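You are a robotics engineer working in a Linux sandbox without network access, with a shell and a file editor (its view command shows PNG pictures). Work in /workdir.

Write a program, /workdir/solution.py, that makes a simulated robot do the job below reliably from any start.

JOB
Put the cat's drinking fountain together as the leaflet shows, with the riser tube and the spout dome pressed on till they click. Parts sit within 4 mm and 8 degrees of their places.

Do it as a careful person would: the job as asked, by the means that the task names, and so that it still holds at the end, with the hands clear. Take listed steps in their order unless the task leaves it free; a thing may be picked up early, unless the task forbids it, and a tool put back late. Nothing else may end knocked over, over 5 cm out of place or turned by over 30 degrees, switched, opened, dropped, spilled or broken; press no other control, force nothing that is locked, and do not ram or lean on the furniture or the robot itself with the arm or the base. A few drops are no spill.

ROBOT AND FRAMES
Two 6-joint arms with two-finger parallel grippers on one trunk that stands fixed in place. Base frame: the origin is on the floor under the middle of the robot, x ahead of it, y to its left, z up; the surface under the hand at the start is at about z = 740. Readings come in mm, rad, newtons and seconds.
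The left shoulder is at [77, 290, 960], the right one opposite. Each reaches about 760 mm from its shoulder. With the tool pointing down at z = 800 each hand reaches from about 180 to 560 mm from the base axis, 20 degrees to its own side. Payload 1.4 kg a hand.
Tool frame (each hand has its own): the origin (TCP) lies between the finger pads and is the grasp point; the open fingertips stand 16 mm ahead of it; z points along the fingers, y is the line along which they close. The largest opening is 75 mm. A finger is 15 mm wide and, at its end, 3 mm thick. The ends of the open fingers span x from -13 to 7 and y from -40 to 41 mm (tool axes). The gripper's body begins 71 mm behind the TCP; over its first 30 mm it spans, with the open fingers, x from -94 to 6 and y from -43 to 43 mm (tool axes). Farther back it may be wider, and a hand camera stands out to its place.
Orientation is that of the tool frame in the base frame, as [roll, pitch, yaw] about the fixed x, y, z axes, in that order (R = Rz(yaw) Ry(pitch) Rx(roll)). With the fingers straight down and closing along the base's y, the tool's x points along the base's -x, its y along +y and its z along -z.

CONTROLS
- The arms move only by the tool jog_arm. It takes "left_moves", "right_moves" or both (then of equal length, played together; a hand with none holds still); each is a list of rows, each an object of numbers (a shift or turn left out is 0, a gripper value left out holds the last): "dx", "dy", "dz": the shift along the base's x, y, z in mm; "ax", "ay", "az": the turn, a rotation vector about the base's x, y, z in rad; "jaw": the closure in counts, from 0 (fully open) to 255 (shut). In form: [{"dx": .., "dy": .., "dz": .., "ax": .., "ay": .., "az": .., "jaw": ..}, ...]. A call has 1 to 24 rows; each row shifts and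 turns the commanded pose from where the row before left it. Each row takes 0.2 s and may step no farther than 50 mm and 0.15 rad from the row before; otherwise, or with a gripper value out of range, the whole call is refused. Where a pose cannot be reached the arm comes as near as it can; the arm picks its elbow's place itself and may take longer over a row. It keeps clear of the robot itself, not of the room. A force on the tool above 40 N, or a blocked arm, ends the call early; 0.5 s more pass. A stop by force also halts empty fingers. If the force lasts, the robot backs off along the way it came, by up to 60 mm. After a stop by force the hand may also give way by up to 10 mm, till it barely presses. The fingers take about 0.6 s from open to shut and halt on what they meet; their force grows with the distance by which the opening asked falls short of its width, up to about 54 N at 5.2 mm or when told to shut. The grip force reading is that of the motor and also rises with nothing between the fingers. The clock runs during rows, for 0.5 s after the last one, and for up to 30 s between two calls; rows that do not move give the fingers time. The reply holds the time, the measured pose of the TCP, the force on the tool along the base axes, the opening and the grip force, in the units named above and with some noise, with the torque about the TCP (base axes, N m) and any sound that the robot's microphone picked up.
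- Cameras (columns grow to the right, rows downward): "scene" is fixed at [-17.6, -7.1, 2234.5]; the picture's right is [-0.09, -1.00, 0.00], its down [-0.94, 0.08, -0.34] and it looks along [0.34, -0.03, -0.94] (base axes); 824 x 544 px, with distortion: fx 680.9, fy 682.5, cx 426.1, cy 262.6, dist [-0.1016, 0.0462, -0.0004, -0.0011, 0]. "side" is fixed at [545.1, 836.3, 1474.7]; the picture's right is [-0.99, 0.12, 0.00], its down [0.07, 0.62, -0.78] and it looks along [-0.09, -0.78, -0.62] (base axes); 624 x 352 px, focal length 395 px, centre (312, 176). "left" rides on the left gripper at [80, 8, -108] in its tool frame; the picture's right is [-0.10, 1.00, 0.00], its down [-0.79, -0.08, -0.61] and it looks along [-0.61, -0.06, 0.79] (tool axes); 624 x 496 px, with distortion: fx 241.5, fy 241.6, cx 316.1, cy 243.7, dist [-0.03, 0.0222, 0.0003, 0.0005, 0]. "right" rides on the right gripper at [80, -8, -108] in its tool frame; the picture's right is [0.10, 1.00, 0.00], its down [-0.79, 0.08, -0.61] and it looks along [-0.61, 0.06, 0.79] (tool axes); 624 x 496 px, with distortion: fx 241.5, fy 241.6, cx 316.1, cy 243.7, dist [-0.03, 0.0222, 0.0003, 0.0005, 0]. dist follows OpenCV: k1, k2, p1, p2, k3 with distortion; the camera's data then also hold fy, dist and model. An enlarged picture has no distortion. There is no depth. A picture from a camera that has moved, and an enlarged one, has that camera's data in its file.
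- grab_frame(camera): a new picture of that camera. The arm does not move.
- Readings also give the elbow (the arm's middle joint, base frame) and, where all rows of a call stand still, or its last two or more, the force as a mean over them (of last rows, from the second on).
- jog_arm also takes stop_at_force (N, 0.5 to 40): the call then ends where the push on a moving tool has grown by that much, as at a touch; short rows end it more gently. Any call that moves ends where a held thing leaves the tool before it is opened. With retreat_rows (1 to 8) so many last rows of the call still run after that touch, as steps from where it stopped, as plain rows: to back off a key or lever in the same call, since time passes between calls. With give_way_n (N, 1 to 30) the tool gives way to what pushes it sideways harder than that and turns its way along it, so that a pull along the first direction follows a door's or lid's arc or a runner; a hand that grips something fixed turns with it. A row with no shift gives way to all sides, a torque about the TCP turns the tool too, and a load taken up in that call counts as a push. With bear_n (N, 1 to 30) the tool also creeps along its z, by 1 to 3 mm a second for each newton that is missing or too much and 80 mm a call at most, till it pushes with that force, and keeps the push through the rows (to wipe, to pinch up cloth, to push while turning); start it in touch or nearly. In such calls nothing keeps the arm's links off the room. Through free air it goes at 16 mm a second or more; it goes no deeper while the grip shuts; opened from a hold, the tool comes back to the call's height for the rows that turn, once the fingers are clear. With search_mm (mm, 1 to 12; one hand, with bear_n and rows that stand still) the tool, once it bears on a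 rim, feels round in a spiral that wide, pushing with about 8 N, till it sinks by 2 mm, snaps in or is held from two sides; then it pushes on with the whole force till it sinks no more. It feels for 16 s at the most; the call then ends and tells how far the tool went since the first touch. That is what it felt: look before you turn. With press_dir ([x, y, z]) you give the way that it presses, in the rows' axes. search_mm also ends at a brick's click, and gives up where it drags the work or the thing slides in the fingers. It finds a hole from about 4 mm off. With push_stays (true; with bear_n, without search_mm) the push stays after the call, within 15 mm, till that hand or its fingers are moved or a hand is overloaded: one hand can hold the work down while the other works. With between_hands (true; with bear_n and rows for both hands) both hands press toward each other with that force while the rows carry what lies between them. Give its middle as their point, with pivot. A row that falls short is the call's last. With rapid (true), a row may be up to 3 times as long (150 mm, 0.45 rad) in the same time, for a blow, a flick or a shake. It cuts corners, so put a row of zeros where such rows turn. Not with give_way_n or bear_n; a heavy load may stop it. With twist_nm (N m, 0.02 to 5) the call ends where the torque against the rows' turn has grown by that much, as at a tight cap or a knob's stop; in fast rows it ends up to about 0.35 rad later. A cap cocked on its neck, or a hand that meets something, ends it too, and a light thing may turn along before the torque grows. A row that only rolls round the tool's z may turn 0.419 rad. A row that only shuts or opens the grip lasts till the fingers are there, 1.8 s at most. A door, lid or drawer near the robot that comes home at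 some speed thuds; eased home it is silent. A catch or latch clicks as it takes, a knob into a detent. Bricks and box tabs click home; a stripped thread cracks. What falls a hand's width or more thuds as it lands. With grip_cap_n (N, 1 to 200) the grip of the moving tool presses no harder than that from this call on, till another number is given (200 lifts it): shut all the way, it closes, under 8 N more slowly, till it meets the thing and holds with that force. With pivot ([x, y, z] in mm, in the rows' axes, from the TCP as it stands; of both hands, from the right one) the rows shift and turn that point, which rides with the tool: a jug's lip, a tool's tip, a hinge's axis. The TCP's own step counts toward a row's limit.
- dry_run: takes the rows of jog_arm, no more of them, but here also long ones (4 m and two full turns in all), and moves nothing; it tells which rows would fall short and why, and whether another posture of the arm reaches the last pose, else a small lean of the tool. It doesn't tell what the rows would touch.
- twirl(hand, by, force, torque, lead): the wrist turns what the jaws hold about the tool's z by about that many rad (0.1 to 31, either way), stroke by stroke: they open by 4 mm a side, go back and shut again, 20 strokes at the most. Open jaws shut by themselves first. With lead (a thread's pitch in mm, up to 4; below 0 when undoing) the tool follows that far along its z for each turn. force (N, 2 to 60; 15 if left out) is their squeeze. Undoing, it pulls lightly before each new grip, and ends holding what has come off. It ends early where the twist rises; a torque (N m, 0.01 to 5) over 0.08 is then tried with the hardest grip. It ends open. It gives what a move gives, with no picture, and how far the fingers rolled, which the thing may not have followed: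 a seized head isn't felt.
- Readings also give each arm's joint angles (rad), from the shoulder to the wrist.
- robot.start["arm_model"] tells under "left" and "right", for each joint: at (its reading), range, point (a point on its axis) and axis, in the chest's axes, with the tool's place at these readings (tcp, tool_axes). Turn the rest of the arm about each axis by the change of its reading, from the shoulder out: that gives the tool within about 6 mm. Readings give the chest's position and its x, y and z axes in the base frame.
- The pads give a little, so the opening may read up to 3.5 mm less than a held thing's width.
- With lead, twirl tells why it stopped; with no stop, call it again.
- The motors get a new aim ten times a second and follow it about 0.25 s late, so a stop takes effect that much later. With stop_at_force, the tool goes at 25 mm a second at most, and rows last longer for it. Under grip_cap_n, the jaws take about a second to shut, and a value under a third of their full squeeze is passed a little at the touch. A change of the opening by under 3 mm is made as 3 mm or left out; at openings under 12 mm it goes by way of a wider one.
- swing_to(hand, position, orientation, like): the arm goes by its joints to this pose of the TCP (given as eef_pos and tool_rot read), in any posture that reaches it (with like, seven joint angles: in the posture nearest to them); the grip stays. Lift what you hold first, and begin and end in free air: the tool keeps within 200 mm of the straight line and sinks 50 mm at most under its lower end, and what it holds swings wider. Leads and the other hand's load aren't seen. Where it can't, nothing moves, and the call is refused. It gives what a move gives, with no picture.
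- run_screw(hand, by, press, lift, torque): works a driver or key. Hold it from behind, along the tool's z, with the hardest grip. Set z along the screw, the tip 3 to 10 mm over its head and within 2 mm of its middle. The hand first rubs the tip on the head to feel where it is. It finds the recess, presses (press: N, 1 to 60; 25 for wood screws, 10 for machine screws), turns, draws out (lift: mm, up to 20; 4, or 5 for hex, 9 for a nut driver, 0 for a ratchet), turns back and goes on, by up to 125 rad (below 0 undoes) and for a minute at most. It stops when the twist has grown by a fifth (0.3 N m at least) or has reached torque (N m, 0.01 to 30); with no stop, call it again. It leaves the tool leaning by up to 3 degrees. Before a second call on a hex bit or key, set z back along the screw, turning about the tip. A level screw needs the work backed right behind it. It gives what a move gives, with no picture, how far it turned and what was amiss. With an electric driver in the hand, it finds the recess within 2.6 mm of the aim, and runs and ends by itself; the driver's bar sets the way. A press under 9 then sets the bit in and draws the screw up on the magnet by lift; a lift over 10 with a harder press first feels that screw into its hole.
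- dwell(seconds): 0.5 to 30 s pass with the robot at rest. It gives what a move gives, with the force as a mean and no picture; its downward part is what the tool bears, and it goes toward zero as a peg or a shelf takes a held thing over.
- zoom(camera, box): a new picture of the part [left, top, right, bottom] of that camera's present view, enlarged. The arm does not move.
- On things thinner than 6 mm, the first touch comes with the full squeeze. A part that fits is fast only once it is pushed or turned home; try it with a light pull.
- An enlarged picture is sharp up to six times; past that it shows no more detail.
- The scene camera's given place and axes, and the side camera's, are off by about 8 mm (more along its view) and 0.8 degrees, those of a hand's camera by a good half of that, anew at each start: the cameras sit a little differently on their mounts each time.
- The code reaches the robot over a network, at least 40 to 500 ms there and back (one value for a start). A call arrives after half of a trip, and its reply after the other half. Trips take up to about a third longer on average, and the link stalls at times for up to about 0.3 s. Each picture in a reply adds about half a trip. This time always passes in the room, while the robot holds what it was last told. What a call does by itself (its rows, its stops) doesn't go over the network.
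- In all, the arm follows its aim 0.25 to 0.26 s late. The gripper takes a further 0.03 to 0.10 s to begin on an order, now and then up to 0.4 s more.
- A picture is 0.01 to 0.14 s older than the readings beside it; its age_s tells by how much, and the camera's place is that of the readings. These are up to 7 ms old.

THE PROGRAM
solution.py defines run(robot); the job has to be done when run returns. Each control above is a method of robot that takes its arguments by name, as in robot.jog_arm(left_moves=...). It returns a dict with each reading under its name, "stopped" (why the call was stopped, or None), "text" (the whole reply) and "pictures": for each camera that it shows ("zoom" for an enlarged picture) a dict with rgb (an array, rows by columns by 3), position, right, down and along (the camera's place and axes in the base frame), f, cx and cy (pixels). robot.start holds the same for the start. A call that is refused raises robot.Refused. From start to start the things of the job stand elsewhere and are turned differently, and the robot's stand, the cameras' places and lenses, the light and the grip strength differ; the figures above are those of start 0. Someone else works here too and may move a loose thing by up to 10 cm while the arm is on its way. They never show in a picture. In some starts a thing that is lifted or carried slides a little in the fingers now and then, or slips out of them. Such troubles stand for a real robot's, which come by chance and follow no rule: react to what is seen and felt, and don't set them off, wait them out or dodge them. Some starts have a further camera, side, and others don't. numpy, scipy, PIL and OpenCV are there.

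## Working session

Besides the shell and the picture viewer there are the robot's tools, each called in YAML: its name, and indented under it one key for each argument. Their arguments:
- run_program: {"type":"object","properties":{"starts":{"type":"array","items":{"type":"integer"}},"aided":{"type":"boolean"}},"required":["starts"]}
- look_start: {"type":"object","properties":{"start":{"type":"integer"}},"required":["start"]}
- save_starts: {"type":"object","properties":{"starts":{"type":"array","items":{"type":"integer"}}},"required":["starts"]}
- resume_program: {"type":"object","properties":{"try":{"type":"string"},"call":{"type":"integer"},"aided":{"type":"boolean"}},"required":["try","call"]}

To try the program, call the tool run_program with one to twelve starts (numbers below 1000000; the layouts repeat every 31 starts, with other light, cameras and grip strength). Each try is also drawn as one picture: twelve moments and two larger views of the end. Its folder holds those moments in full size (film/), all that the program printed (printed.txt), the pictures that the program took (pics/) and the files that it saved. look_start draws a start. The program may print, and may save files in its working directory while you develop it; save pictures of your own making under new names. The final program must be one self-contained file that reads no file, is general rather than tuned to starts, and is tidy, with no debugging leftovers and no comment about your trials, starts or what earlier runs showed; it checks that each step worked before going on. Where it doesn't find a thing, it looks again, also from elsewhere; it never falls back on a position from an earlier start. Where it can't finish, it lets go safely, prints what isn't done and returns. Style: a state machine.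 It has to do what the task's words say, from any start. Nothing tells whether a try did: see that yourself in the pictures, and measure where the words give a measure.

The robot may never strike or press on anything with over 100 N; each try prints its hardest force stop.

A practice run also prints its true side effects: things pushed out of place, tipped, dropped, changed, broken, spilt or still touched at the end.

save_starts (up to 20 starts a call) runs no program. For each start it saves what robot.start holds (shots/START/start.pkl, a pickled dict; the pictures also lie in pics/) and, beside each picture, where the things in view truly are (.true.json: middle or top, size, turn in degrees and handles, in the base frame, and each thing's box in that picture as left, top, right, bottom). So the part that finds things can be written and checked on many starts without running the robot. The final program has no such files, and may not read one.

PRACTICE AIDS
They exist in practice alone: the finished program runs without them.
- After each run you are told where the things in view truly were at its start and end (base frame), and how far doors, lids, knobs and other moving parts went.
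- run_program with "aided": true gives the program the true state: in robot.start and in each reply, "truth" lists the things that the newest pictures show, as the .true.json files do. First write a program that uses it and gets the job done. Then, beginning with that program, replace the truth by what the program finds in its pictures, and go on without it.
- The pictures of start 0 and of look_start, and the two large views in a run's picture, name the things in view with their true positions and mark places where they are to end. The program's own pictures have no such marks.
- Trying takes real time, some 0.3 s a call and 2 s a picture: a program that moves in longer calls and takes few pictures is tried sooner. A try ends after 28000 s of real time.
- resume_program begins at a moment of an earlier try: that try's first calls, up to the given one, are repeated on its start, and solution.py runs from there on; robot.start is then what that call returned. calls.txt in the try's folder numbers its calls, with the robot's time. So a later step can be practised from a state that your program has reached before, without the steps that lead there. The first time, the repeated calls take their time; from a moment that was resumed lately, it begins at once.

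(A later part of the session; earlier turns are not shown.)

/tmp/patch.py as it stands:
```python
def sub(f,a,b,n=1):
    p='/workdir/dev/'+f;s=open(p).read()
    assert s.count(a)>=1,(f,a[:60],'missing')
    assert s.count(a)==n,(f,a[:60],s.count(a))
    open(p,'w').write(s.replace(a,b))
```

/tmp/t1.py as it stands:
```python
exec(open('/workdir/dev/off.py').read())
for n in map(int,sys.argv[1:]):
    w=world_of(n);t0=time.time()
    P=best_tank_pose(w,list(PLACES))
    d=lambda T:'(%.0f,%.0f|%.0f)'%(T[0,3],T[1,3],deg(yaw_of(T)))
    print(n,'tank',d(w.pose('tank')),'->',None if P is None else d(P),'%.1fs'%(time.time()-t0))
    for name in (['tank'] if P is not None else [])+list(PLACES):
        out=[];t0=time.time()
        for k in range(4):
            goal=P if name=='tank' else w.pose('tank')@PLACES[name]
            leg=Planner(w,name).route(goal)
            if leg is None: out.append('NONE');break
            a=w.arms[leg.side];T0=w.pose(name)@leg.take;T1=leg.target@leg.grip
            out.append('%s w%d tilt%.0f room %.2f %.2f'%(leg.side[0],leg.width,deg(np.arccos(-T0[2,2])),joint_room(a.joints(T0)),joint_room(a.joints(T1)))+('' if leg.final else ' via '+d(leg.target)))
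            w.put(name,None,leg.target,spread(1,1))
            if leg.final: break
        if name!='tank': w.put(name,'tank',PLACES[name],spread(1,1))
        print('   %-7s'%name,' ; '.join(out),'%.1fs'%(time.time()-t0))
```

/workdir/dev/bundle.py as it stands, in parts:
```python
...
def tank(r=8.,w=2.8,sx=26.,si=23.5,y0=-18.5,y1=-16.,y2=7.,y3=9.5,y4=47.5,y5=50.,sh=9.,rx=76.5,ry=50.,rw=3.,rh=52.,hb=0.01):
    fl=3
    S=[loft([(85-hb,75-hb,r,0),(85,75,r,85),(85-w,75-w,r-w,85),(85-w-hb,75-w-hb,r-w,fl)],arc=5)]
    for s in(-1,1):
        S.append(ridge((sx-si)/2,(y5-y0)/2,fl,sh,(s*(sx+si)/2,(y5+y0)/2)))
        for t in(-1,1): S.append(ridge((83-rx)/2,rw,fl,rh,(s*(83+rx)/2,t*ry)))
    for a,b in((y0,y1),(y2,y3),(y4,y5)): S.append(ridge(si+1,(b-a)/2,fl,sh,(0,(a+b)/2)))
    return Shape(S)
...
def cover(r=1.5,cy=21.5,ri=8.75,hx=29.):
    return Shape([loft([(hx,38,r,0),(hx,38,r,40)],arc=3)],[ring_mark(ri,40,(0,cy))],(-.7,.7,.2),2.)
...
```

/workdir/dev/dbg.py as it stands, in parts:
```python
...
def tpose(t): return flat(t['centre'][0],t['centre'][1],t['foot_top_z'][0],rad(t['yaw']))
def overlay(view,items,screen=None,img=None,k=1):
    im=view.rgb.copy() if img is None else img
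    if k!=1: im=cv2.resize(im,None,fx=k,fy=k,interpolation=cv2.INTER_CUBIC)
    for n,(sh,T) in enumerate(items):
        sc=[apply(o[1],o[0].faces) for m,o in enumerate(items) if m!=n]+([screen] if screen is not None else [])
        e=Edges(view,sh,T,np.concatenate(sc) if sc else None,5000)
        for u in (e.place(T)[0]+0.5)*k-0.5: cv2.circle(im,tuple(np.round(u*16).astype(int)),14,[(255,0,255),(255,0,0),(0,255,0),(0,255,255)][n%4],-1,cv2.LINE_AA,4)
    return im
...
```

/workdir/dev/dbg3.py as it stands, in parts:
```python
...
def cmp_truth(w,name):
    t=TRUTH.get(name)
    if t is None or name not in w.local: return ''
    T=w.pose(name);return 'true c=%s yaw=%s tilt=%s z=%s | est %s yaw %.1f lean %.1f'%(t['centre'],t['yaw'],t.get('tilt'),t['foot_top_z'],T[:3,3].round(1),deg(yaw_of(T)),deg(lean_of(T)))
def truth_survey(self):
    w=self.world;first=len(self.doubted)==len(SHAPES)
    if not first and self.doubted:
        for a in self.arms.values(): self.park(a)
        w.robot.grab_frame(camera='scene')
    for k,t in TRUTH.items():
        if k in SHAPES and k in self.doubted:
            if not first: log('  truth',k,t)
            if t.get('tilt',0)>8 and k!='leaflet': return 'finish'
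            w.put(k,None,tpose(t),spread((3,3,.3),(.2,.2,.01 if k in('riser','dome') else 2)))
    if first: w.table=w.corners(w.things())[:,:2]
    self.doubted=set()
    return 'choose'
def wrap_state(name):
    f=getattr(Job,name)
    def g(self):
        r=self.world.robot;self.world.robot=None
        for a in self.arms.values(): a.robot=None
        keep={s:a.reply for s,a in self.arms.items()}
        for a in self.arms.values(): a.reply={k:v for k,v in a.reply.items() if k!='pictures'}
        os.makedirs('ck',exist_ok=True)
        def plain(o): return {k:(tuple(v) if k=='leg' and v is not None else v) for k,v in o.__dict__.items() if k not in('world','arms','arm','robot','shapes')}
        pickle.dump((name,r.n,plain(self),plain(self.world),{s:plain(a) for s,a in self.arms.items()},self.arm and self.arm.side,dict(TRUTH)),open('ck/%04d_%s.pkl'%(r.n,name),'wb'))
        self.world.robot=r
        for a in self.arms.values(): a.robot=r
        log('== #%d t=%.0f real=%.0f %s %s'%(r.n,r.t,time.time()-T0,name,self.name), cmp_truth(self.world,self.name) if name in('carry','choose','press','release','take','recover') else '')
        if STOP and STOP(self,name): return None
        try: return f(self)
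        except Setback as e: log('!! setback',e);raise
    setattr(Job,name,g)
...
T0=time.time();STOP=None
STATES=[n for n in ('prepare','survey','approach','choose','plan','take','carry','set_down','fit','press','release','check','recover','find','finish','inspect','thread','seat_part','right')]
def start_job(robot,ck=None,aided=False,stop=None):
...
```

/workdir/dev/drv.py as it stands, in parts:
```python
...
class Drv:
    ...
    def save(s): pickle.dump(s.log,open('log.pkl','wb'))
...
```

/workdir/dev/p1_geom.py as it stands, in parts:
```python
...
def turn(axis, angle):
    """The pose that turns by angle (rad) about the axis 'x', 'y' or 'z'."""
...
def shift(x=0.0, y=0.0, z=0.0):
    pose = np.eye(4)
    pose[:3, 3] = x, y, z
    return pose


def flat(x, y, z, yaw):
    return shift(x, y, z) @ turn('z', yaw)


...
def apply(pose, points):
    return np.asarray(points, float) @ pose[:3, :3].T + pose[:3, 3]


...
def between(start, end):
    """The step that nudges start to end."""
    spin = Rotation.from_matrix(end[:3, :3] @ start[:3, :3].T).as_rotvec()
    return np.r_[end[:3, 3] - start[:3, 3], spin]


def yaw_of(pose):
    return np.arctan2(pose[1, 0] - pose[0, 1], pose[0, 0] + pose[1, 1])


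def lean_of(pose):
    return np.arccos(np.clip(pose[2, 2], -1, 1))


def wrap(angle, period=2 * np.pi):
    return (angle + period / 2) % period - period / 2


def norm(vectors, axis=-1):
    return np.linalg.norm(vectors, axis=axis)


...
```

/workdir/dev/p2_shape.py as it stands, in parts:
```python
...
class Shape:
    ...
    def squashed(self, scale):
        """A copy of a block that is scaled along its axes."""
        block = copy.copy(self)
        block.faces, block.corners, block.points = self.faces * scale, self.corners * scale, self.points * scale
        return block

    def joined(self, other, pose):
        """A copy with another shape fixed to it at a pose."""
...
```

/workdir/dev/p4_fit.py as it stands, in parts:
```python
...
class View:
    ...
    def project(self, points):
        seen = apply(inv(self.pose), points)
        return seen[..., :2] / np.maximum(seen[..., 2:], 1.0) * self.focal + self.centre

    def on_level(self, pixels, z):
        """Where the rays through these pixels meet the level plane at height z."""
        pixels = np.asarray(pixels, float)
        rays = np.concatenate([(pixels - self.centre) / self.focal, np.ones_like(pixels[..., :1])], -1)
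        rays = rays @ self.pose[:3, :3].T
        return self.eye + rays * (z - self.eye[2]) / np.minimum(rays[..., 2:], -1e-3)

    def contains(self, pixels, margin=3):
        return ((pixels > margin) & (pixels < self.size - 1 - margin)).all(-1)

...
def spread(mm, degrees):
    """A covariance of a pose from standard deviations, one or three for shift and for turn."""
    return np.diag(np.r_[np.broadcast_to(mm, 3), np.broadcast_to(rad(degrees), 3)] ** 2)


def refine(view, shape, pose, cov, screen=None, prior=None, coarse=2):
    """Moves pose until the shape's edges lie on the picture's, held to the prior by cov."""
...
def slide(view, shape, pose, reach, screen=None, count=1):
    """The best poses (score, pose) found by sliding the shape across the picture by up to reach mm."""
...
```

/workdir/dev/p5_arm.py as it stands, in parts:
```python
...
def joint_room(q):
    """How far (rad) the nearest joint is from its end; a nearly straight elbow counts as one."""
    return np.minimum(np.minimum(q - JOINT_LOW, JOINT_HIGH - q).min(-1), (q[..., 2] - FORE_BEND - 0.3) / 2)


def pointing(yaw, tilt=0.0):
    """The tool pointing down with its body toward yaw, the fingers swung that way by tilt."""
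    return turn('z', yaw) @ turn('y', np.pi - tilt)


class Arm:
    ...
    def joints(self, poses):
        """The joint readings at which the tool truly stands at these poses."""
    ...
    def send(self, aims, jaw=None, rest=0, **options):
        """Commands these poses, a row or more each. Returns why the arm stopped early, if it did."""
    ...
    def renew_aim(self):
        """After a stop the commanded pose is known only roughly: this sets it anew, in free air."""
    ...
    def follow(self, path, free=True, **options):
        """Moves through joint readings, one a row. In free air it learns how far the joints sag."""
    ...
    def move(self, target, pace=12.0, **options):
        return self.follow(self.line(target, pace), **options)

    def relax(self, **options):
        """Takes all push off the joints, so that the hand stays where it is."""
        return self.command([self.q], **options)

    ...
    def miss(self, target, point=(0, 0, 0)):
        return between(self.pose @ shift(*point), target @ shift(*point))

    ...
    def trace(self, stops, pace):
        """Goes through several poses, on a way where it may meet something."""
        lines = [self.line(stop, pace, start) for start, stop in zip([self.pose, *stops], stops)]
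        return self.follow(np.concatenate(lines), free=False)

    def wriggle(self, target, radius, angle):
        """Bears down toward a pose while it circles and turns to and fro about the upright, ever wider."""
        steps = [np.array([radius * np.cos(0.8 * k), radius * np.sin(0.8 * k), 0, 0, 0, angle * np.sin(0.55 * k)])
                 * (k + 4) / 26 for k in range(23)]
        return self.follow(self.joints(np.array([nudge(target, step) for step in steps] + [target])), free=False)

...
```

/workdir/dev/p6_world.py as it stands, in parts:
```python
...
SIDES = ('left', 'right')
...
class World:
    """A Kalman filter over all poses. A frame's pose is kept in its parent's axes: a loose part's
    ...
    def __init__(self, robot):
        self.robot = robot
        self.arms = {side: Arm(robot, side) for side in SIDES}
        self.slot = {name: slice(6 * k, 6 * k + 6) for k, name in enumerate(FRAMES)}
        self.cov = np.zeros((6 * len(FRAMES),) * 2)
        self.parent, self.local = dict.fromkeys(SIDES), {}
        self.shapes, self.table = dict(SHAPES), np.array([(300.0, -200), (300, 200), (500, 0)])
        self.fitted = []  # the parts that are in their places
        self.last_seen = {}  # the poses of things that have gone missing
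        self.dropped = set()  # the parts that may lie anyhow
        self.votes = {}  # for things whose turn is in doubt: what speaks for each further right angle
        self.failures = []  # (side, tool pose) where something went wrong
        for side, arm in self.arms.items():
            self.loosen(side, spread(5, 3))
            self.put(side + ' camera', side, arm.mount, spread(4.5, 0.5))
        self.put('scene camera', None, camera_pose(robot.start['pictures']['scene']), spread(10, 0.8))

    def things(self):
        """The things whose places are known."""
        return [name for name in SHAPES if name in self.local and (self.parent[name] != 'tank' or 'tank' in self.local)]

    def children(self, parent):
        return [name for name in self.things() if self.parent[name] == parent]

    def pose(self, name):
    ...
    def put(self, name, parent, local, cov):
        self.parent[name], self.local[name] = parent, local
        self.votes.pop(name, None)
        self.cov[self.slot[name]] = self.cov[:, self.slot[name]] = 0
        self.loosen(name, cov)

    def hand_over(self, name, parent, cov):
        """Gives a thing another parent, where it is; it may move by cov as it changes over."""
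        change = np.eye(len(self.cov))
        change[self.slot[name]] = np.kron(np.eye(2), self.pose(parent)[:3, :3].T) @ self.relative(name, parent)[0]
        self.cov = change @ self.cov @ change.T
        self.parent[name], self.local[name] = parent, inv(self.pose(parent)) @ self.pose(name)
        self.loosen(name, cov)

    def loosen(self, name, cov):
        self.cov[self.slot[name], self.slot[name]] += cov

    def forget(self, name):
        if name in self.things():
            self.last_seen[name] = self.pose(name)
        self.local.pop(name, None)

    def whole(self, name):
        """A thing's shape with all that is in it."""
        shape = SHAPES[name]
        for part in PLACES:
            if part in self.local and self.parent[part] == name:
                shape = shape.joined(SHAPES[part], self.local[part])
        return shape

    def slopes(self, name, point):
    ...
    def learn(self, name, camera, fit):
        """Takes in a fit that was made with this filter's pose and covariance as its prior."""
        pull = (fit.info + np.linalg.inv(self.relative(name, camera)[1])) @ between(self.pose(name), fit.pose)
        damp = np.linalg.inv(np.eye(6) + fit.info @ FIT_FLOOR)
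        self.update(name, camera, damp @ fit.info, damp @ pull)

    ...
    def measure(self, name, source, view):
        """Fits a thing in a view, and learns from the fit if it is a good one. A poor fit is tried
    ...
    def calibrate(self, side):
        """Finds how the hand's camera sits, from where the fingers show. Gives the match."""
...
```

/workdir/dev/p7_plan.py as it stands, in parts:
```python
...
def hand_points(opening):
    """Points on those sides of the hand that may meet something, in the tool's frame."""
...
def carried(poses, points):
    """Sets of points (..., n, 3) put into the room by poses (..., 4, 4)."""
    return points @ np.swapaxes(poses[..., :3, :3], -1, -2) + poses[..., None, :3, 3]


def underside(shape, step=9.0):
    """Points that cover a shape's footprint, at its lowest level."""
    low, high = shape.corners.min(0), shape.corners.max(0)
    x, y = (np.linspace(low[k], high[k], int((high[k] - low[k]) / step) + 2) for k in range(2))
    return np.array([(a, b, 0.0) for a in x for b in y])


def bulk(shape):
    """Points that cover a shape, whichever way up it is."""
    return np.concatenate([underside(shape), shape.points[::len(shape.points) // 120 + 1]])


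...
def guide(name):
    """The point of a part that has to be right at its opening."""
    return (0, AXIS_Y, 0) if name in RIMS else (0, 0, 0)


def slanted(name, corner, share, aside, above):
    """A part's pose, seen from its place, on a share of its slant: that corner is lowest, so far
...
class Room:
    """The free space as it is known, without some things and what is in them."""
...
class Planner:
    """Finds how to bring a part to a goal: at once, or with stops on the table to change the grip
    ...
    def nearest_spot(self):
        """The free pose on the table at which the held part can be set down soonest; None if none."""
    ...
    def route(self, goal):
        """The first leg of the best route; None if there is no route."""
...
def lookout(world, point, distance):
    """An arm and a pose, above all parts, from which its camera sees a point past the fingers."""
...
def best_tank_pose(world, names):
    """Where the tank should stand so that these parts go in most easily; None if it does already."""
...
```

```bash
cd /workdir/dev
cat > p8_find.py <<'E'

# ---------------------------------------------------------------- finding things

# Colours against the table's: log red / green, log blue / green, log brightness; then their spreads.
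# Things are sought in this order.
COLOURS = {
    'cover': (-1.0, 0.33, 0.0, 0.3, 0.15, 0.7), 'foam': (-0.08, -0.65, 0.2, 0.12, 0.25, 0.7),
    'dome': (-0.66, 0.68, -0.05, 0.2, 0.17, 0.7), 'riser': (-0.6, 0.65, -0.2, 0.2, 0.17, 0.7),
    'tank': (-0.23, 0.33, 0.35, 0.07, 0.11, 0.6), 'leaflet': (-0.23, 0.33, 0.5, 0.07, 0.11, 0.6),
    'deck': (-0.31, 0.41, 0.33, 0.06, 0.09, 0.35), 'plate': (-0.22, 0.31, 0.06, 0.06, 0.09, 0.3),
    'filter': (-0.24, 0.37, 0.1, 0.09, 0.13, 0.9), 'stand': (-0.26, 0.41, 0.14, 0.07, 0.1, 0.35),
    'pump': (-0.23, 0.37, -0.7, 0.1, 0.14, 0.5),
}
COLOURFUL = ('cover', 'foam', 'dome', 'riser')
WOOD = (0, 0, 0, 0.12, 0.17, 0.8)
CELL = 4.0
AREA = np.stack(np.meshgrid(np.arange(160, 960, CELL), np.arange(-640, 720, CELL), indexing='ij'), -1)

Finding = collections.namedtuple('Finding', 'worth pose cov view')


def resting(name, axis, degrees):
    """A part's pose when it lies so tipped on a level at height 0, with its middle over the origin."""
    tipped = turn(axis, rad(degrees))
    corners = apply(tipped, SHAPES[name].corners)
    middle = (corners.min(0) + corners.max(0)) / 2
    return shift(-middle[0], -middle[1], -corners[:, 2].min()) @ tipped


# The ways in which a thing may stand (riser and dome also on the drying stand), and lie after a fall.
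RESTS = {name: [np.eye(4)] for name in SHAPES}
RESTS |= {'riser': [shift(0, 0, 6)], 'dome': [shift(0, 0, 2), resting('dome', 'y', 53)]}
FALLS = {name: [resting(name, axis, angle) for axis in 'xy' for angle in (90, -90)] for name in ('pump', 'cover')}
FALLS |= {'foam': [resting('foam', axis, 90) for axis in 'xy'], 'riser': [resting('riser', 'y', 90)]}


def free_doubt(name, pose, mm, degrees):
    """A covariance of a thing's pose. A round thing's turn about its axis is nothing to learn."""
    cov = spread(mm, degrees)
    across = np.eye(3) - 0.999 * (name in ROUND_PARTS) * np.outer(pose[:3, 2], pose[:3, 2])
    cov[3:, 3:] = across @ cov[3:, 3:] @ across
    return cov


def standing_doubt(name, pose, mm, degrees):
    """The covariance of a thing that rests on the table."""
    if name in ROUND_PARTS and lean_of(pose) < 0.1:
        return free_doubt(name, pose, (mm, mm, 4), 0.5)
    tilt = 2 if name == 'dome' else 0.3
    return free_doubt(name, pose, (mm, mm, 0.5), (tilt, tilt, degrees))


def colours_of(view):
    logs = np.log(view.level(0) + 4)
    return np.dstack([logs[..., 0] - logs[..., 1], logs[..., 2] - logs[..., 1], logs.mean(2)])


def silhouette(view, faces):
    """A mask of the pixels that these triangles cover."""
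    mask = np.zeros(view.rgb.shape[:2], np.uint8)
    faces = faces[apply(inv(view.pose), faces)[..., 2].min(1) > 20]
    for corners in view.project(faces).round().astype(np.int32):
        cv2.fillConvexPoly(mask, corners, 1)
    return mask > 0


def grown(mask, pixels):
    return cv2.dilate(mask.astype(np.uint8), np.ones((2 * pixels + 1,) * 2)) > 0


def area_at(z):
    return np.dstack([AREA, np.full(AREA.shape[:2], z)])


def settled(view, shape, rest, pose, level):
    """The pose that looks like the given one and rests on that level."""
    middle = shape.corners.mean(0)
    standing = flat(0, 0, level, yaw_of(pose @ inv(rest))) @ rest
    there = view.on_level(view.project(apply(pose, middle)), apply(standing, middle)[2])
    return shift(*there - apply(standing, middle)) @ standing


class Search:
    """One picture of the table, in which things are sought by colour and then by outline."""

    def __init__(self, world, source):
        self.world, self.source, self.camera = world, source, source + ' camera'
        self.view = world.view(source, area_at(TABLE)[::20, ::20].reshape(-1, 3), 0)
        pixels = self.view.project(area_at(TABLE)[25:115:2, 60:270:2]).reshape(-1, 2)
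        columns, rows = np.clip(pixels, 0, self.view.size - 1)[self.view.contains(pixels) | (np.arange(len(pixels)) == 0)].astype(int).T
        colours = colours_of(self.view)[rows, columns]
        warmth = colours[:, 0] - colours[:, 1]
        self.table = np.median(colours[warmth >= 0.75 * max(np.percentile(warmth, 85), 0) + min(warmth.min(), 0)], 0)

    def likeness(self, view, colour):
        mean, width = np.split(np.float32(colour), 2)
        return np.exp(-0.5 * (((colours_of(view) - self.table - mean) / width) ** 2).sum(2))

    def looks_like(self, view, name):
        """How well each pixel's colour suits a thing, or one that is in it."""
        return np.max([self.likeness(view, COLOURS[member]) for member in (name, *self.world.contents(name))], 0)

    def spots(self, name):
        """The points over the table where a patch of the thing's colour and size shows best."""
        world, view, size = self.world, self.view, np.ptp(SHAPES[name].corners, axis=0)
        view.pose = world.pose(self.camera)
        is_plain, is_lost = name not in COLOURFUL, name in world.last_seen
        like, wood = self.looks_like(view, name), self.likeness(view, WOOD)
        known = [apply(world.pose(other), SHAPES[other].faces) for other in world.things()
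                 if other in COLOURFUL or is_plain and not (is_lost and other == 'tank')]
        if is_plain:
            known += [TRUNK, *(arm.faces() for arm in world.arms.values())]
        like[grown(silhouette(view, np.concatenate([np.zeros((0, 3, 3)), *known])), 3)] = 0
        points = area_at(TABLE + size[2] / 2)
        pixels = view.project(points).astype(np.float32)
        like, wood = (cv2.remap(image, pixels[..., 0], pixels[..., 1], cv2.INTER_LINEAR) for image in (like, wood))
        inner, outer = (int(side / CELL) | 1 for side in (0.8 * size[:2].min(), norm(size[:2]) + 0.7 * size[2] + 20))
        score = cv2.blur(like, (inner, inner)) - cv2.blur(like, (outer, outer))
        if name == 'leaflet':
            score *= AREA[..., 0] > 640
        elif is_lost:
            score *= 1 / (1 + (norm(AREA - world.last_seen[name][:2, 3]) / 200) ** 2)
        elif is_plain:
            score *= np.minimum(cv2.blur(wood, (outer, outer)) / 0.4, 1)
        crests = np.argwhere(score >= cv2.dilate(score, np.ones((inner + 4, inner + 4))))
        crests = crests[np.argsort(-score[tuple(crests.T)])[:4]]
        return [points[i, j] for i, j in crests if score[i, j] > max(0.3 * score.max(), 0.03)]

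    def levels(self, name, spot):
        """The heights on which a thing may lie that shows at this spot: a lost one may be in the tank."""
        world, levels = self.world, [TABLE]
        if name in world.last_seen and 'tank' in world.local:
            for height in (40, 80):
                there = self.view.on_level(self.view.project(spot), spot[2] + height)
                if np.abs(apply(inv(world.pose('tank')), there)[:2]).max() < 100:
                    levels.append(TABLE + height)
        return levels

    def trials(self, name, shape, view, spot, screen):
        """The (rest, level, pose) in which the thing's outline suits the view best near a spot."""
        found, reach = [], 14 + 0.14 * np.ptp(shape.corners, axis=0).max()
        rests = RESTS[name] + (FALLS.get(name, []) if name in self.world.last_seen else [])
        for rest, level in itertools.product(rests, self.levels(name, spot)):
            turns = 360 if lean_of(rest) > 0.1 else 360 // SYMMETRY[name]
            there = view.on_level(view.project(spot), spot[2] + level - TABLE)
            for yaw in range(-126, -53, 4) if name == 'leaflet' else range(0, turns, 15 if turns < 20 else 9):
                found += [(score, rest, level, pose) for score, pose in
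                          slide(view, shape, flat(*there[:2], level, rad(yaw)) @ rest, reach, screen)]
        return [item[1:] for item in sorted(found, key=lambda item: -item[0])[:6 + 2 * len(rests)]]

    def identify(self, name, view, spot):
        """The best finding of a thing near a spot, of all the ways it may rest and be turned."""
        world, shape, last = self.world, self.world.whole(name), self.world.last_seen.get(name)
        screen = world.screen(name, spot + 1.6 * (shape.corners - shape.corners.mean(0)), view)
        like, wood = self.looks_like(view, name), self.likeness(view, WOOD)
        backdrop = wood if name not in COLOURFUL and len(self.levels(name, spot)) == 1 else 1 - like
        best = Finding(0.0, None, None, view)
        for rest, level, pose in self.trials(name, shape, view, spot, screen):
            play = free_doubt(name, pose, *((8, (2, 2, 6)) if last is None else (12, 9)))
            fit = refine(view, shape, settled(view, shape, rest, pose, level), play, screen)
            inside = silhouette(view, apply(fit.pose, shape.faces))
            round_it = grown(inside, 7) & ~grown(inside, 2)
            signs = [fit.share / 0.6, like[inside].sum() / (0.3 * inside.sum() + 1),
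                     (wood[inside] < 0.5).sum() / (0.9 * inside.sum() + 1),
                     backdrop[round_it].sum() / (0.35 * round_it.sum() + 1)]
            worth = fit.match * np.minimum(signs, 1).prod()
            if last is not None:
                worth *= 1 - 0.04 * norm(between(last, fit.pose)[3:])
            if worth > best.worth:
                pose = settled(view, shape, rest, fit.pose, TABLE)
                off = between(pose, fit.pose)
                if last is None or norm(off[:3]) < 15 and norm(off[3:]) < rad(7):
                    best = Finding(worth, pose, standing_doubt(name, pose, 30, 10), view)
                else:
                    best = Finding(worth, fit.pose, free_doubt(name, fit.pose, 25, 10), view)
        return best

    def find(self, name):
        """Seeks a thing in enlarged pictures of the likeliest spots, and enters it if it is there."""
        world, best = self.world, Finding(0.45, None, None, None)
        for spot in self.spots(name):
            if self.source == 'scene' and any(norm(spot[:2] - place) < 45 for place in world.refuted[name]):
                continue
            view = world.view(self.source, spot[None], 0.55 * norm(np.ptp(SHAPES[name].corners, axis=0)) + 25)
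            best = max(best, self.identify(name, view, spot), key=lambda finding: finding.worth)
            if best.worth > 0.66:
                break
        if best.pose is None:
            return False
        world.put(name, None, best.pose, best.cov)
        if name not in (*ROUND_PARTS, 'leaflet') and not world.contents(name):
            world.votes[name] = 0.03 * np.eye(4 // SYMMETRY[name])[0]
        for member in (name, *world.contents(name)):
            world.measure(member, self.source, best.view)
        return True
E
cat > p9_job.py <<'E'

# ---------------------------------------------------------------- the job

WEIGHTS = {'tank': 2.4, 'deck': 0.7, 'plate': 0.7, 'pump': 0.6}
# Where the left hand waits (x, y, z, yaw), and where it goes if its arm hides something from there.
PARKS = ((235, 385, 1020, 0.5), (235, 135, 1020, -0.6))
# Points, with the distances from which the hands look at them, that together show the whole table.
RASTER = [((800, y, 870), 450) for y in (150, -100)]
RASTER += [((x, y, TABLE), 330) for x in (350, 600) for y in (-130, 130, 400, -400)]
MOST_TRIES = 14
MOST_SETBACKS = 30


class Setback(Exception):
    """Something went otherwise than planned."""


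class Job:
    """The state machine. Each state is a method that returns the name of the next state."""

    def __init__(self, robot):
        self.robot, self.world = robot, World(robot)
        self.arms, self.fitted, self.tries = self.world.arms, self.world.fitted, collections.Counter()
        self.sought, self.fresh, self.tank_is_set = list(COLOURS), [], False
        self.arm, self.name = self.arms['left'], 'tank'
        self.goal = self.leg = self.place = self.aimed = self.opening = None

    def run(self, state='prepare'):
        while state:
            try:
                state = getattr(self, state)()
            except (Setback, self.robot.Refused) as setback:
                print(f'{self.name}: {setback}')
                state = 'recover' if self.may_try('setbacks', MOST_SETBACKS) else 'finish'

    def may_try(self, what, most):
        self.tries[what] += 1
        return self.tries[what] <= most

    # ------------------------------------------------------------ moves

    def guard(self, stopped):
        if stopped:
            raise Setback(stopped)

    def travel(self, arm, target, **options):
        """Takes a hand, with what it holds, round all things to a pose."""
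        if not arm.aim_is_sure:
            arm.renew_aim()
        held = self.world.children(arm.side)
        points = [hand_points(max(arm.opening, options.get('jaw', 0)))]
        points += [apply(self.world.local[name], bulk(SHAPES[name])) for name in held]
        path = Room(self.world, held).way(arm, target, np.concatenate(points))
        if path is None:
            raise Setback('no clear way')
        for name in held:
            self.world.loosen(name, spread(1, 1.2))
        self.guard(arm.follow(path, **options))

    def park(self, arms, place=PARKS[0]):
        for arm in arms:
            pose = shift(place[0], arm.sign * place[1], place[2]) @ pointing(arm.sign * place[3])
            if norm(arm.miss(pose)[:3]) > 40:
                self.travel(arm, pose)

    def work_with(self, arm):
        """Makes this the working arm, and gets the other one out of its way."""
        self.park(other for other in self.arms.values() if other is not arm)
        self.arm = arm

    def look_out(self, point, distance):
        """Brings a hand's camera to where it sees a point. Says whether it could."""
        arm, pose = lookout(self.world, np.array(point), distance)
        if arm:
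            self.work_with(arm)
            self.travel(arm, pose, jaw=WIDEST)
        return arm is not None

    def rise(self, height):
        """Lifts the working hand straight up, as far as it reaches."""
        arm = self.arm
        targets = [shift(0, 0, height * k) @ arm.pose for k in (1, 0.8, 0.6, 0.4, 0.2)]
        self.guard(arm.move(next((pose for pose in targets if joint_room(arm.joints(pose)) > 0), targets[-1])))

    def touch_down(self, tool):
        """Goes to a pose, lowers the held part from there till it stands, and lets it go."""
        for depth in range(0, 300, 9):
            target = shift(0, 0, -depth) @ tool
            self.guard(self.arm.move(target, 6, free=False))
            if depth and self.arm.miss(target)[2] < -4.5:
                break
        self.let_go()

    def let_go(self):
        self.arm.load = (0.0, np.zeros(3))
        self.arm.relax()
        self.arm.send([], jaw=min(max(self.leg.width, self.arm.opening) + OPEN_TO_LEAVE, WIDEST), rest=2)
        self.world.shapes[self.name] = SHAPES[self.name]

    def has_room(self, tool, opening):
        """Whether the working hand reaches that pose and touches nothing there but the part."""
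        clearance = Room(self.world, [self.name]).clearance(apply(tool, hand_points(opening)))
        return clearance >= 1 and joint_room(self.arm.joints(tool)) > 0.02

    # ------------------------------------------------------------ the part at hand

    @property
    def is_held(self):
        return self.name in self.world.things() and self.world.parent[self.name] in SIDES

    def tool_for(self, pose, above=0.0):
        return shift(0, 0, above) @ pose @ inv(self.world.local[self.name])

    def seat(self):
        """Where the part belongs in the tank."""
        return self.world.pose('tank') @ self.place

    def guided_seat(self):
        """The seat, shifted to where the nozzle or the riser that guides the part truly stands."""
        world, seat = self.world, self.seat()
        if self.name == 'riser':
            axis = (apply(world.pose('pump'), (0, 8, 40)) + apply(world.pose('cover'), (0, 21.25, 40))) / 2
        elif self.name in (*RIMS, 'dome'):
            axis = apply(world.pose('riser'), (0, 0, 85))
        else:
            return seat
        return shift(*(axis - apply(seat, guide(self.name)))[:2]) @ seat

    def height(self):
        """How high the part's highest lower corner stands above its place."""
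        corners = apply(self.world.pose(self.name), underside(SHAPES[self.name], 999))
        return apply(inv(self.seat()), corners)[:, 2].max()

    def is_seated(self):
        pose = inv(self.seat()) @ self.world.pose(self.name)
        spin = wrap(yaw_of(pose), 2 * np.pi / SYMMETRY[self.name])
        return norm(pose[:2, 3]) < 3 and self.height() < 3.5 and max(abs(spin), lean_of(pose)) < rad(5)

    def has_passed(self, height):
        self.look_at_work()
        return self.height() < height - min(3.5, 0.45 * height)

    def pass_level(self, seat, height, wriggle=0.0):
        """Lowers the part, level, past an edge at that height over its seat. Says whether it passed."""
        for _ in range(2):
            self.guard(self.arm.move(self.tool_for(seat(), height + 7), 7, free=False))
            self.look_at_work()
        self.guard(self.arm.trace([self.tool_for(seat(), height + above) for above in (2, -12)], 4))
        if self.has_passed(height):
            return True
        if wriggle:
            self.guard(self.arm.wriggle(self.tool_for(seat(), height - 10), 2, wriggle))
        return wriggle and self.has_passed(height)

    def slanted_tool(self, *slant):
        spin = inv(PLACES[self.name]) @ self.place
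        return self.tool_for(self.guided_seat() @ inv(spin) @ slanted(self.name, *slant) @ spin)

    def slants(self):
        """The corners, each with a share of the slant, that leave the hand most room."""
        room, points = Room(self.world, [self.name]), hand_points(self.arm.opening)
        found = []
        for corner, share in itertools.product(ENTRIES[self.name].corners, (1, 0.6, 0.3)):
            tools = np.array([self.slanted_tool(corner, share, aside, -3) for aside in (1, -0.3)])
            cramped = np.maximum(5 - room.clearance(carried(tools, points)).min(), 0) / 3
            strained = np.maximum(1 - joint_room(self.arm.joints(tools)).min() / 0.06, 0) * 3
            found.append((cramped + strained + 1.5 * (1 - share), corner, share))
        found.sort(key=lambda item: item[0])
        return [(corner, share) for cost, corner, share in found[:3] if cost < found[0][0] + 0.55]

    # ------------------------------------------------------------ looks

    def is_gone(self, name, fit):
        """Whether a fit shows that a thing is no longer where it was."""
        if name == self.name:
            return fit.share > 0.35 and fit.match < (0.22 if self.is_held else 0.3)
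        if name == 'tank':
            return fit.share > 0.12 and fit.match < 0.37
        return name not in self.fitted and fit.share > 0.6 and fit.match < 0.2 and self.may_try(('alarm', name), 2)

    def look(self, margin=5.0, others=(), framed=()):
        """Looks at the part, and at others as far as they show, with the working hand's camera.
        Says whether the part was seen well."""
        world = self.world
        if self.is_held:
            world.loosen(self.name, spread(0.2, 0.3))
        fits = world.look(self.arm.side, [*others, self.name], [self.name, *framed], margin)
        gone = [name for name, fit in fits.items() if self.is_gone(name, fit) and (name != 'tank' or name in (self.name, *framed))]
        for name in gone:
            if world.parent[name] not in SIDES:
                world.forget(name)
        if gone:
            raise Setback('not where expected: ' + ', '.join(gone))
        return fits[self.name].is_good

    def look_at_work(self, margin=3):
        self.world.loosen('tank', spread((0.4, 0.4, 0), (0, 0, 0.3)))
        return self.look(margin, ['tank', *(name for name in self.fitted if name != self.name)], ['tank'])

    def look_around(self):
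        return self.look(90, [name for name in self.world.things() if name not in ('leaflet', self.name)])

    def missing(self):
        return [name for name in self.sought if name not in self.world.local]

    def vantages(self):
        """Brings the arms into one posture after another, and names the camera to search with."""
        lost = [self.world.last_seen[name] for name in self.missing() if name in self.world.last_seen]
        for pose in lost:
            if self.is_held or self.look_out((*pose[:2, 3], TABLE + 20), 300):
                yield self.arm.side
        for place in PARKS:
            self.park(self.arms.values(), place)
            yield 'scene'
        for point, distance in RASTER:
            if not self.is_held and self.look_out(point, distance):
                yield self.arm.side

    # ------------------------------------------------------------ states: finding and planning

    def prepare(self):
        """Finds how each hand's camera sits."""
        for side, arm in self.arms.items():
            for opening in (WIDEST, 30):
                arm.send([], jaw=opening, rest=3)
                self.world.calibrate(side)
        return 'survey'

    def survey(self):
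        """Seeks the things whose places are unknown, from one vantage after another."""
        for source in self.vantages() if self.missing() else ():
            search = Search(self.world, source)
            self.fresh += [name for name in self.missing() if search.find(name) and name != 'leaflet']
            if not self.missing():
                break
        self.sought = [name for name in self.sought if name in self.world.local or name not in FIXTURES]
        return 'inspect'

    def inspect(self):
        """Has a hand's camera make sure of the newly found things, the largest first."""
        world = self.world
        self.fresh = sorted({name for name in self.fresh if name in world.local},
                            key=lambda name: -SHAPES[name].length.sum())
        if self.is_held or not self.fresh:
            world.mark_table()
            return 'choose'
        first = self.fresh.pop(0)
        middle = world.corners([first]).mean(0)
        if self.look_out(middle, 290):
            for name in [first] + [name for name in self.fresh if norm(world.pose(name)[:3, 3] - middle) < 200]:
                fit = world.look(self.arm.side, [name], [name], 10)[name]
                if name != first and fit.share > 0.7 and fit.is_good:
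                    self.fresh.remove(name)
                if name == first and fit.share > 0.5 and fit.match < 0.3 and self.may_try(('refuted', name), 3):
                    world.refute(name)
                    return 'survey'
        return 'inspect'

    def choose(self):
        """Picks the next part, or first the tank if the parts go in better with it standing elsewhere."""
        left, known = [name for name in PLACES if name not in self.fitted], self.world.things()
        if not left:
            return 'finish'
        if 'tank' not in known or left[0] not in known:
            return 'finish' if not self.may_try('search', 3) else 'put_away' if self.is_held else 'survey'
        if not self.is_held:
            self.goal = None if self.tank_is_set else best_tank_pose(self.world, [n for n in left if n in known])
            self.tank_is_set = self.goal is None
            self.name = left[0] if self.tank_is_set else 'tank'
        return 'plan'

    def plan(self):
        """Finds the next leg of the part's route."""
        world, name = self.world, self.name
        goal = self.goal if name == 'tank' else world.pose('tank') @ PLACES[name]
        leg = Planner(world, name).route(goal) if self.may_try(name, MOST_TRIES) else None
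        if leg is None:
            print(f'{name}: no route')
            self.tank_is_set = name == 'tank' or 'plate' in self.fitted
            return 'finish' if not self.may_try('routes', 3) else 'put_away' if self.is_held else 'choose'
        self.leg = leg
        self.place = inv(world.pose('tank')) @ (leg.target if leg.final else goal)
        self.work_with(self.arms[leg.side])
        return 'carry' if self.is_held else 'approach'

    # ------------------------------------------------------------ states: moving a part

    def approach(self):
        """Brings the open hand over the part, and sees whether all stands as planned."""
        world, arm, name, leg = self.world, self.arm, self.name, self.leg
        opening = min(leg.width + OPEN_TO_TAKE, WIDEST)
        self.aimed = world.pose(name) @ leg.take
        above = world.corners([name])[:, 2].max() + TIP - self.aimed[2, 3]
        self.travel(arm, shift(0, 0, above + 35) @ self.aimed, jaw=opening)
        if self.look_around() and name not in ('tank', *ROUND_PARTS) and self.is_seated():
            return 'accept'
        tool = world.pose(name) @ leg.take
        if norm(between(self.aimed, tool) / (1, 1, 1, 0.01, 0.01, 0.01)) > 35 or not self.has_room(tool, opening):
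            return 'plan'
        self.guard(arm.move(shift(0, 0, above + 8) @ tool, 8))
        return 'take'

    def take(self):
        world, arm, name, leg = self.world, self.arm, self.name, self.leg
        if not self.look():
            raise Setback('hidden from the hand')
        self.guard(arm.move(world.pose(name) @ leg.take, 8))
        if arm.miss(world.pose(name) @ leg.take)[2] < -5:
            raise Setback('the fingers met something')
        self.look()
        self.guard(arm.relax(jaw=0, rest=5))
        if name == 'foam' and arm.opening > 0.25 * leg.width:
            squeeze = (arm.opening + 0.7) / leg.width - 1
            world.shapes[name] = SHAPES[name].squashed(1 + np.abs(leg.grip[:3, 1]) * squeeze)
        elif abs(arm.opening - leg.width + 1) > min(4.5, 0.5 * leg.width) and arm.opening - leg.width not in (0,):
            raise Setback('the grip is wrong')
        local = inv(arm.pose) @ world.pose(name) @ leg.take @ inv(leg.grip)
        world.put(name, arm.side, shift(0, inv(leg.grip)[1, 3] - local[1, 3]) @ local, spread((1.5, 1, 1), 1.5))
        arm.load = WEIGHTS.get(name, 0.0), apply(world.local[name], SHAPES[name].corners.mean(0))
        self.opening, self.aimed, arm.snapped = arm.opening, None, False
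        self.rise(35)
        self.look()
        return 'carry'

    def carry(self):
        if self.name == 'tank' or not self.leg.final:
            self.travel(self.arm, self.tool_for(self.leg.target, 25))
            return 'set_down'
        self.aimed = self.tool_for(self.seat())
        above = max(ENTRIES[self.name].height + 25, 100 - self.place[2, 3])
        self.travel(self.arm, self.tool_for(self.guided_seat(), above))
        self.look_at_work(20)
        if not self.has_room(self.tool_for(self.seat()), self.arm.opening):
            return 'plan'
        return 'line_up' if self.name in PAST_PUMP else 'fit'

    def set_down(self):
        world, name = self.world, self.name
        self.look_around()
        self.touch_down(self.tool_for(self.leg.target))
        world.hand_over(name, None, spread((1.5, 1.5, 2), 2))
        pose = world.pose(name)
        world.settle(name, flat(*pose[:2, 3], TABLE, yaw_of(pose)), spread((999, 999, 0.3), (0.2, 0.2, 999)))
        self.tank_is_set |= self.leg.final
        self.rise(50)
        self.look_around()
        return 'choose' if self.leg.final else 'plan'

    # ------------------------------------------------------------ states: fitting a part

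    def line_up(self):
        """Takes foam or cover down past the pump's top."""
        def seat():
            return shift(*self.world.pose('tank')[:3, 1] * PAST_PUMP[self.name]) @ self.seat()

        if any(self.pass_level(seat, PUMP_TOP) for _ in range(3)):
            return 'fit'
        raise Setback('does not pass the pump')

    def fit(self):
        """Brings the part into its opening."""
        arm, entry = self.arm, ENTRIES[self.name]
        arm.snapped = False
        for corner, share in itertools.islice(itertools.cycle(self.slants()), 6):
            self.guard(arm.move(self.slanted_tool(corner, share, 1, 7), 8))
            self.look_at_work()
            self.guard(arm.move(self.slanted_tool(corner, share, 1, 4), 5))
            stops = [(share, 1, -3), (share, -1.2, -4), (0.3 * share, -1.3, -9), (0, 0, -13)]
            self.guard(arm.trace([self.slanted_tool(corner, *stop) for stop in stops], 3.5))
            if self.has_passed(entry.height):
                return 'press' if self.name in ROUND_PARTS else 'thread' if self.name in RIMS else 'settle'
            self.guard(arm.move(self.tool_for(self.guided_seat(), entry.height + 10), 8, free=False))
        raise Setback('does not go in')

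    def thread(self):
        """Slides a tray down the riser and past the tank's rim."""
        if any(self.pass_level(self.seat, RIMS[self.name], rad(2.5)) for _ in range(4)):
            return 'settle'
        raise Setback('does not pass the rim')

    def settle(self):
        self.guard(self.arm.move(self.tool_for(self.seat(), -6), 5, free=False))
        return 'release'

    def press(self):
        """Presses riser or dome on till it clicks. A part that has caught on a rim is stirred off it."""
        arm = self.arm
        for _ in range(2):
            if self.height() > 4.5:
                self.guard(arm.wriggle(self.tool_for(self.guided_seat(), -5), 4, 0))
            if not arm.snapped:
                self.guard(arm.press(self.world.local[self.name][:3, 3]))
            if arm.snapped:
                return 'release'
            self.look_at_work()
        raise Setback('no click')

    def release(self):
        world, name = self.world, self.name
        self.let_go()
        world.hand_over(name, 'tank', free_doubt(name, world.local[name], 1.2, 1.5))
        self.aimed = None
        if name in ROUND_PARTS:
            self.fitted.append(name)
        self.rise(max(TABLE + 135 - self.arm.pose[2, 3], 40))
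        return 'check'

    def check(self):
        """Sees whether the part sits in its place; if not, it is taken again."""
        if (self.look_at_work() and self.is_seated()) or self.name in self.fitted:
            return 'accept'
        print(f'{self.name}: not seen in its place')
        return 'plan'

    def accept(self):
        world, name = self.world, self.name
        if world.parent[name] != 'tank':
            world.hand_over(name, 'tank', spread(0.1, 0.1))
        seat = self.seat() @ turn('z', yaw_of(inv(self.seat()) @ world.pose(name)))
        world.settle(name, seat, spread((1, 1, 0.4), (0.5, 0.5, 2)))
        world.votes.pop(name, None)
        world.votes.pop('tank', None)
        if name not in self.fitted:
            self.fitted.append(name)
        return 'choose'

    # ------------------------------------------------------------ states: setbacks and the end

    def recover(self):
        """Gets the hand into free air, and finds out whether it still holds the part."""
        world, arm, name = self.world, self.arm, self.name
        if self.is_held and name in ROUND_PARTS and arm.snapped and 'tank' in world.local:
            return 'release'
        if self.aimed is not None:
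            world.failures.append((arm.side, self.aimed))
            self.aimed = None
        if self.is_held and arm.opening < 0.5 * self.opening:
            world.forget(name)
        if not self.is_held:
            if arm.is_shut and self.leg:
                self.let_go()
            self.rise(max(TABLE + 160 - arm.pose[2, 3], 10))
            return 'survey'
        self.rise(max(TABLE + (35 if name == 'tank' else 135) - world.corners([name])[:, 2].min(), 5))
        world.loosen(name, spread(5, 8))
        return 'survey' if world.look(arm.side, [name], [name])[name].is_good else 'put_away'

    def put_away(self):
        """Sets the held part down on a free spot of the table, to seek it there anew."""
        spot = Planner(self.world, self.name).nearest_spot()
        if spot is not None:
            with contextlib.suppress(Setback):
                self.travel(self.arm, self.tool_for(spot, 45))
        self.touch_down(self.arm.pose)
        self.world.forget(self.name)
        self.rise(120)
        return 'survey'

    def finish(self):
        """Leaves the hands empty and clear, and tells what is not done."""
        if self.is_held:
            with contextlib.suppress(Setback, self.robot.Refused):
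                self.put_away()
        for arm in self.arms.values():
            with contextlib.suppress(Setback, self.robot.Refused):
                self.park([arm])
        left = [name for name in PLACES if name not in self.fitted]
        print('Not fitted: ' + ', '.join(left) if left else 'The fountain is put together.')
        return None
E
cat > /tmp/e.py <<'E'
exec(open('/tmp/patch.py').read())
sub('p9_job.py','''        elif abs(arm.opening - leg.width + 1) > min(4.5, 0.5 * leg.width) and arm.opening - leg.width not in (0,):''','''        elif abs(arm.opening - leg.width + 1) > 4.5 or arm.opening < 1:''')
sub('p9_job.py','''        if name == 'tank':
            return fit.share > 0.12 and fit.match < 0.37
''','''        if name == 'tank' and name in framed:
            return fit.share > 0.12 and not fit.is_good
''')
sub('p9_job.py','def is_gone(self, name, fit):','def is_gone(self, name, fit, framed):')
sub('p9_job.py',"self.is_gone(name, fit) and (name != 'tank' or name in (self.name, *framed))]","self.is_gone(name, fit, framed)]")
sub('p9_job.py',"            return fit.share > 0.35 and fit.match < (0.22","            return name not in self.fitted and fit.share > 0.35 and fit.match < (0.22")
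sub('p8_find.py','''        columns, rows = np.clip(pixels, 0, self.view.size - 1)[self.view.contains(pixels) | (np.arange(len(pixels)) == 0)].astype(int).T
        colours = colours_of(self.view)[rows, columns]
        warmth = colours[:, 0] - colours[:, 1]
        self.table = np.median(colours[warmth >= 0.75 * max(np.percentile(warmth, 85), 0) + min(warmth.min(), 0)], 0)
''','''        columns, rows = pixels[self.view.contains(pixels)].astype(int).T
        colours = colours_of(self.view)
        colours = colours[rows, columns] if len(rows) > 200 else colours.reshape(-1, 3)
        warmth = colours[:, 0] - colours[:, 1]
        warm = np.percentile(warmth, 85)
        self.table = np.median(colours[warmth >= warm - 0.25 * abs(warm)], 0)
''')
sub('p6_world.py','''        self.dropped = set()  # the parts that may lie anyhow
''','''        self.refuted = collections.defaultdict(list)  # the places where a thing only seemed to be
''')
sub('p6_world.py','''    def whole(self, name):
        """A thing's shape with all that is in it."""
        shape = SHAPES[name]
        for part in PLACES:
            if part in self.local and self.parent[part] == name:
                shape = shape.joined(SHAPES[part], self.local[part])
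        return shape
''','''    def refute(self, name):
        self.refuted[name].append(self.local.pop(name)[:2, 3])

    def whole(self, name):
        """A thing's shape with all that is in it."""
        shape = SHAPES[name]
        for part in self.contents(name):
            shape = shape.joined(SHAPES[part], self.local[part])
        return shape

    def mark_table(self):
        """Where things have stood, there is table."""
        for name in self.contents(None):
            self.table = np.concatenate([self.table, apply(self.pose(name), underside(SHAPES[name], 999))[:, :2]])
''')
sub('p6_world.py','''    def children(self, parent):
        return [name for name in self.things() if self.parent[name] == parent]
''','''    def contents(self, parent):
        return [name for name in SHAPES if name in self.local and self.parent[name] == parent]
''')
sub('p9_job.py','self.world.children(','self.world.contents(')
sub('p6_world.py',"np.array([(300.0, -200), (300, 200), (500, 0)])","np.array([(350.0, -100), (350, 100), (500, 0)])")
sub('dbg3.py',open('/workdir/dev/dbg3.py').read().split('def wrap_state')[0].split('def truth_survey')[1],'''(self):
    w=self.world
    if self.missing() and w.last_seen:
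        self.park(self.arms.values());w.robot.grab_frame(camera='scene')
    for k in self.missing():
        t=TRUTH.get(k)
        if t is None: continue
        if t.get('tilt',0)>8 and k!='leaflet': return 'finish'
        w.put(k,None,tpose(t),spread((3,3,.3),(.2,.2,.01 if k in('riser','dome') else 2)))
    return 'inspect'
''')
sub('dbg3.py',"'thread','seat_part','right')","'thread','settle','line_up','accept','put_away')")
sub('dbg3.py',"if name in('carry','choose','press','release','take','recover') else '')","if name in('carry','choose','press','release','take','recover','accept') else '')\n        if name=='choose' and getattr(self,'_was','')=='inspect':\n            for k in self.world.things(): log('  KNOW',k,cmp_truth(self.world,k) or self.world.pose(k)[:3,3],self.world.votes.get(k,''))\n        self._was=name")
sub('dbg3.py',"except Setback as e: log(","except (Setback,r.Refused) as e: log(")
open('/workdir/dev/dbg3.py','a').write('''
_identify=Search.identify
def identify(self,name,view,spot):
    t0=time.time();r=_identify(self,name,view,spot);n=getattr(self.world.robot,'n',0)
    log('  #%d IDENT %s %s spot %s worth %.2f'%(n,self.source,name,spot.round(0),r.worth),'' if r.pose is None else '%s yaw %.0f lean %.0f'%(r.pose[:3,3].round(0),deg(yaw_of(r.pose)),deg(lean_of(r.pose))),'%.1fs'%(time.time()-t0))
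    os.makedirs('ov',exist_ok=True)
    Image.fromarray(view.rgb if r.pose is None else overlay(view,[(self.world.whole(name),r.pose)])).save('ov/id%03d_%s.jpeg'%(n,name),quality=85)
    return r
Search.identify=identify
_vote=World.vote
def vote(self,name,fits):
    log('  VOTE',name,np.array([f.match for f in fits]),'sh %.2f'%fits[0].share);return _vote(self,name,fits)
World.vote=vote
''')
E
python /tmp/e.py
cat > /workdir/solution.py <<'E'
for _f in('h','dbg2','dbg3'): exec(open('/workdir/dev/%s.py'%_f).read())
def run(robot):
    start_job(robot,stop=lambda job,state:state=='choose')
E
cd /workdir; python -m pyflakes --version 2>/dev/null; cat dev/p[0-9]*.py > /tmp/all.py; python -c "exec(open('/tmp/all.py').read())"; OMP_NUM_THREADS=1 python /tmp/t1.py 18 | head -3
```

```text
18 tank (418,46|-6) -> (400,25|-150) 4.3s
   tank    l w3 tilt0 room 0.40 0.20 0.1s
   pump    r w44 tilt24 room 0.48 0.20 0.2s
```

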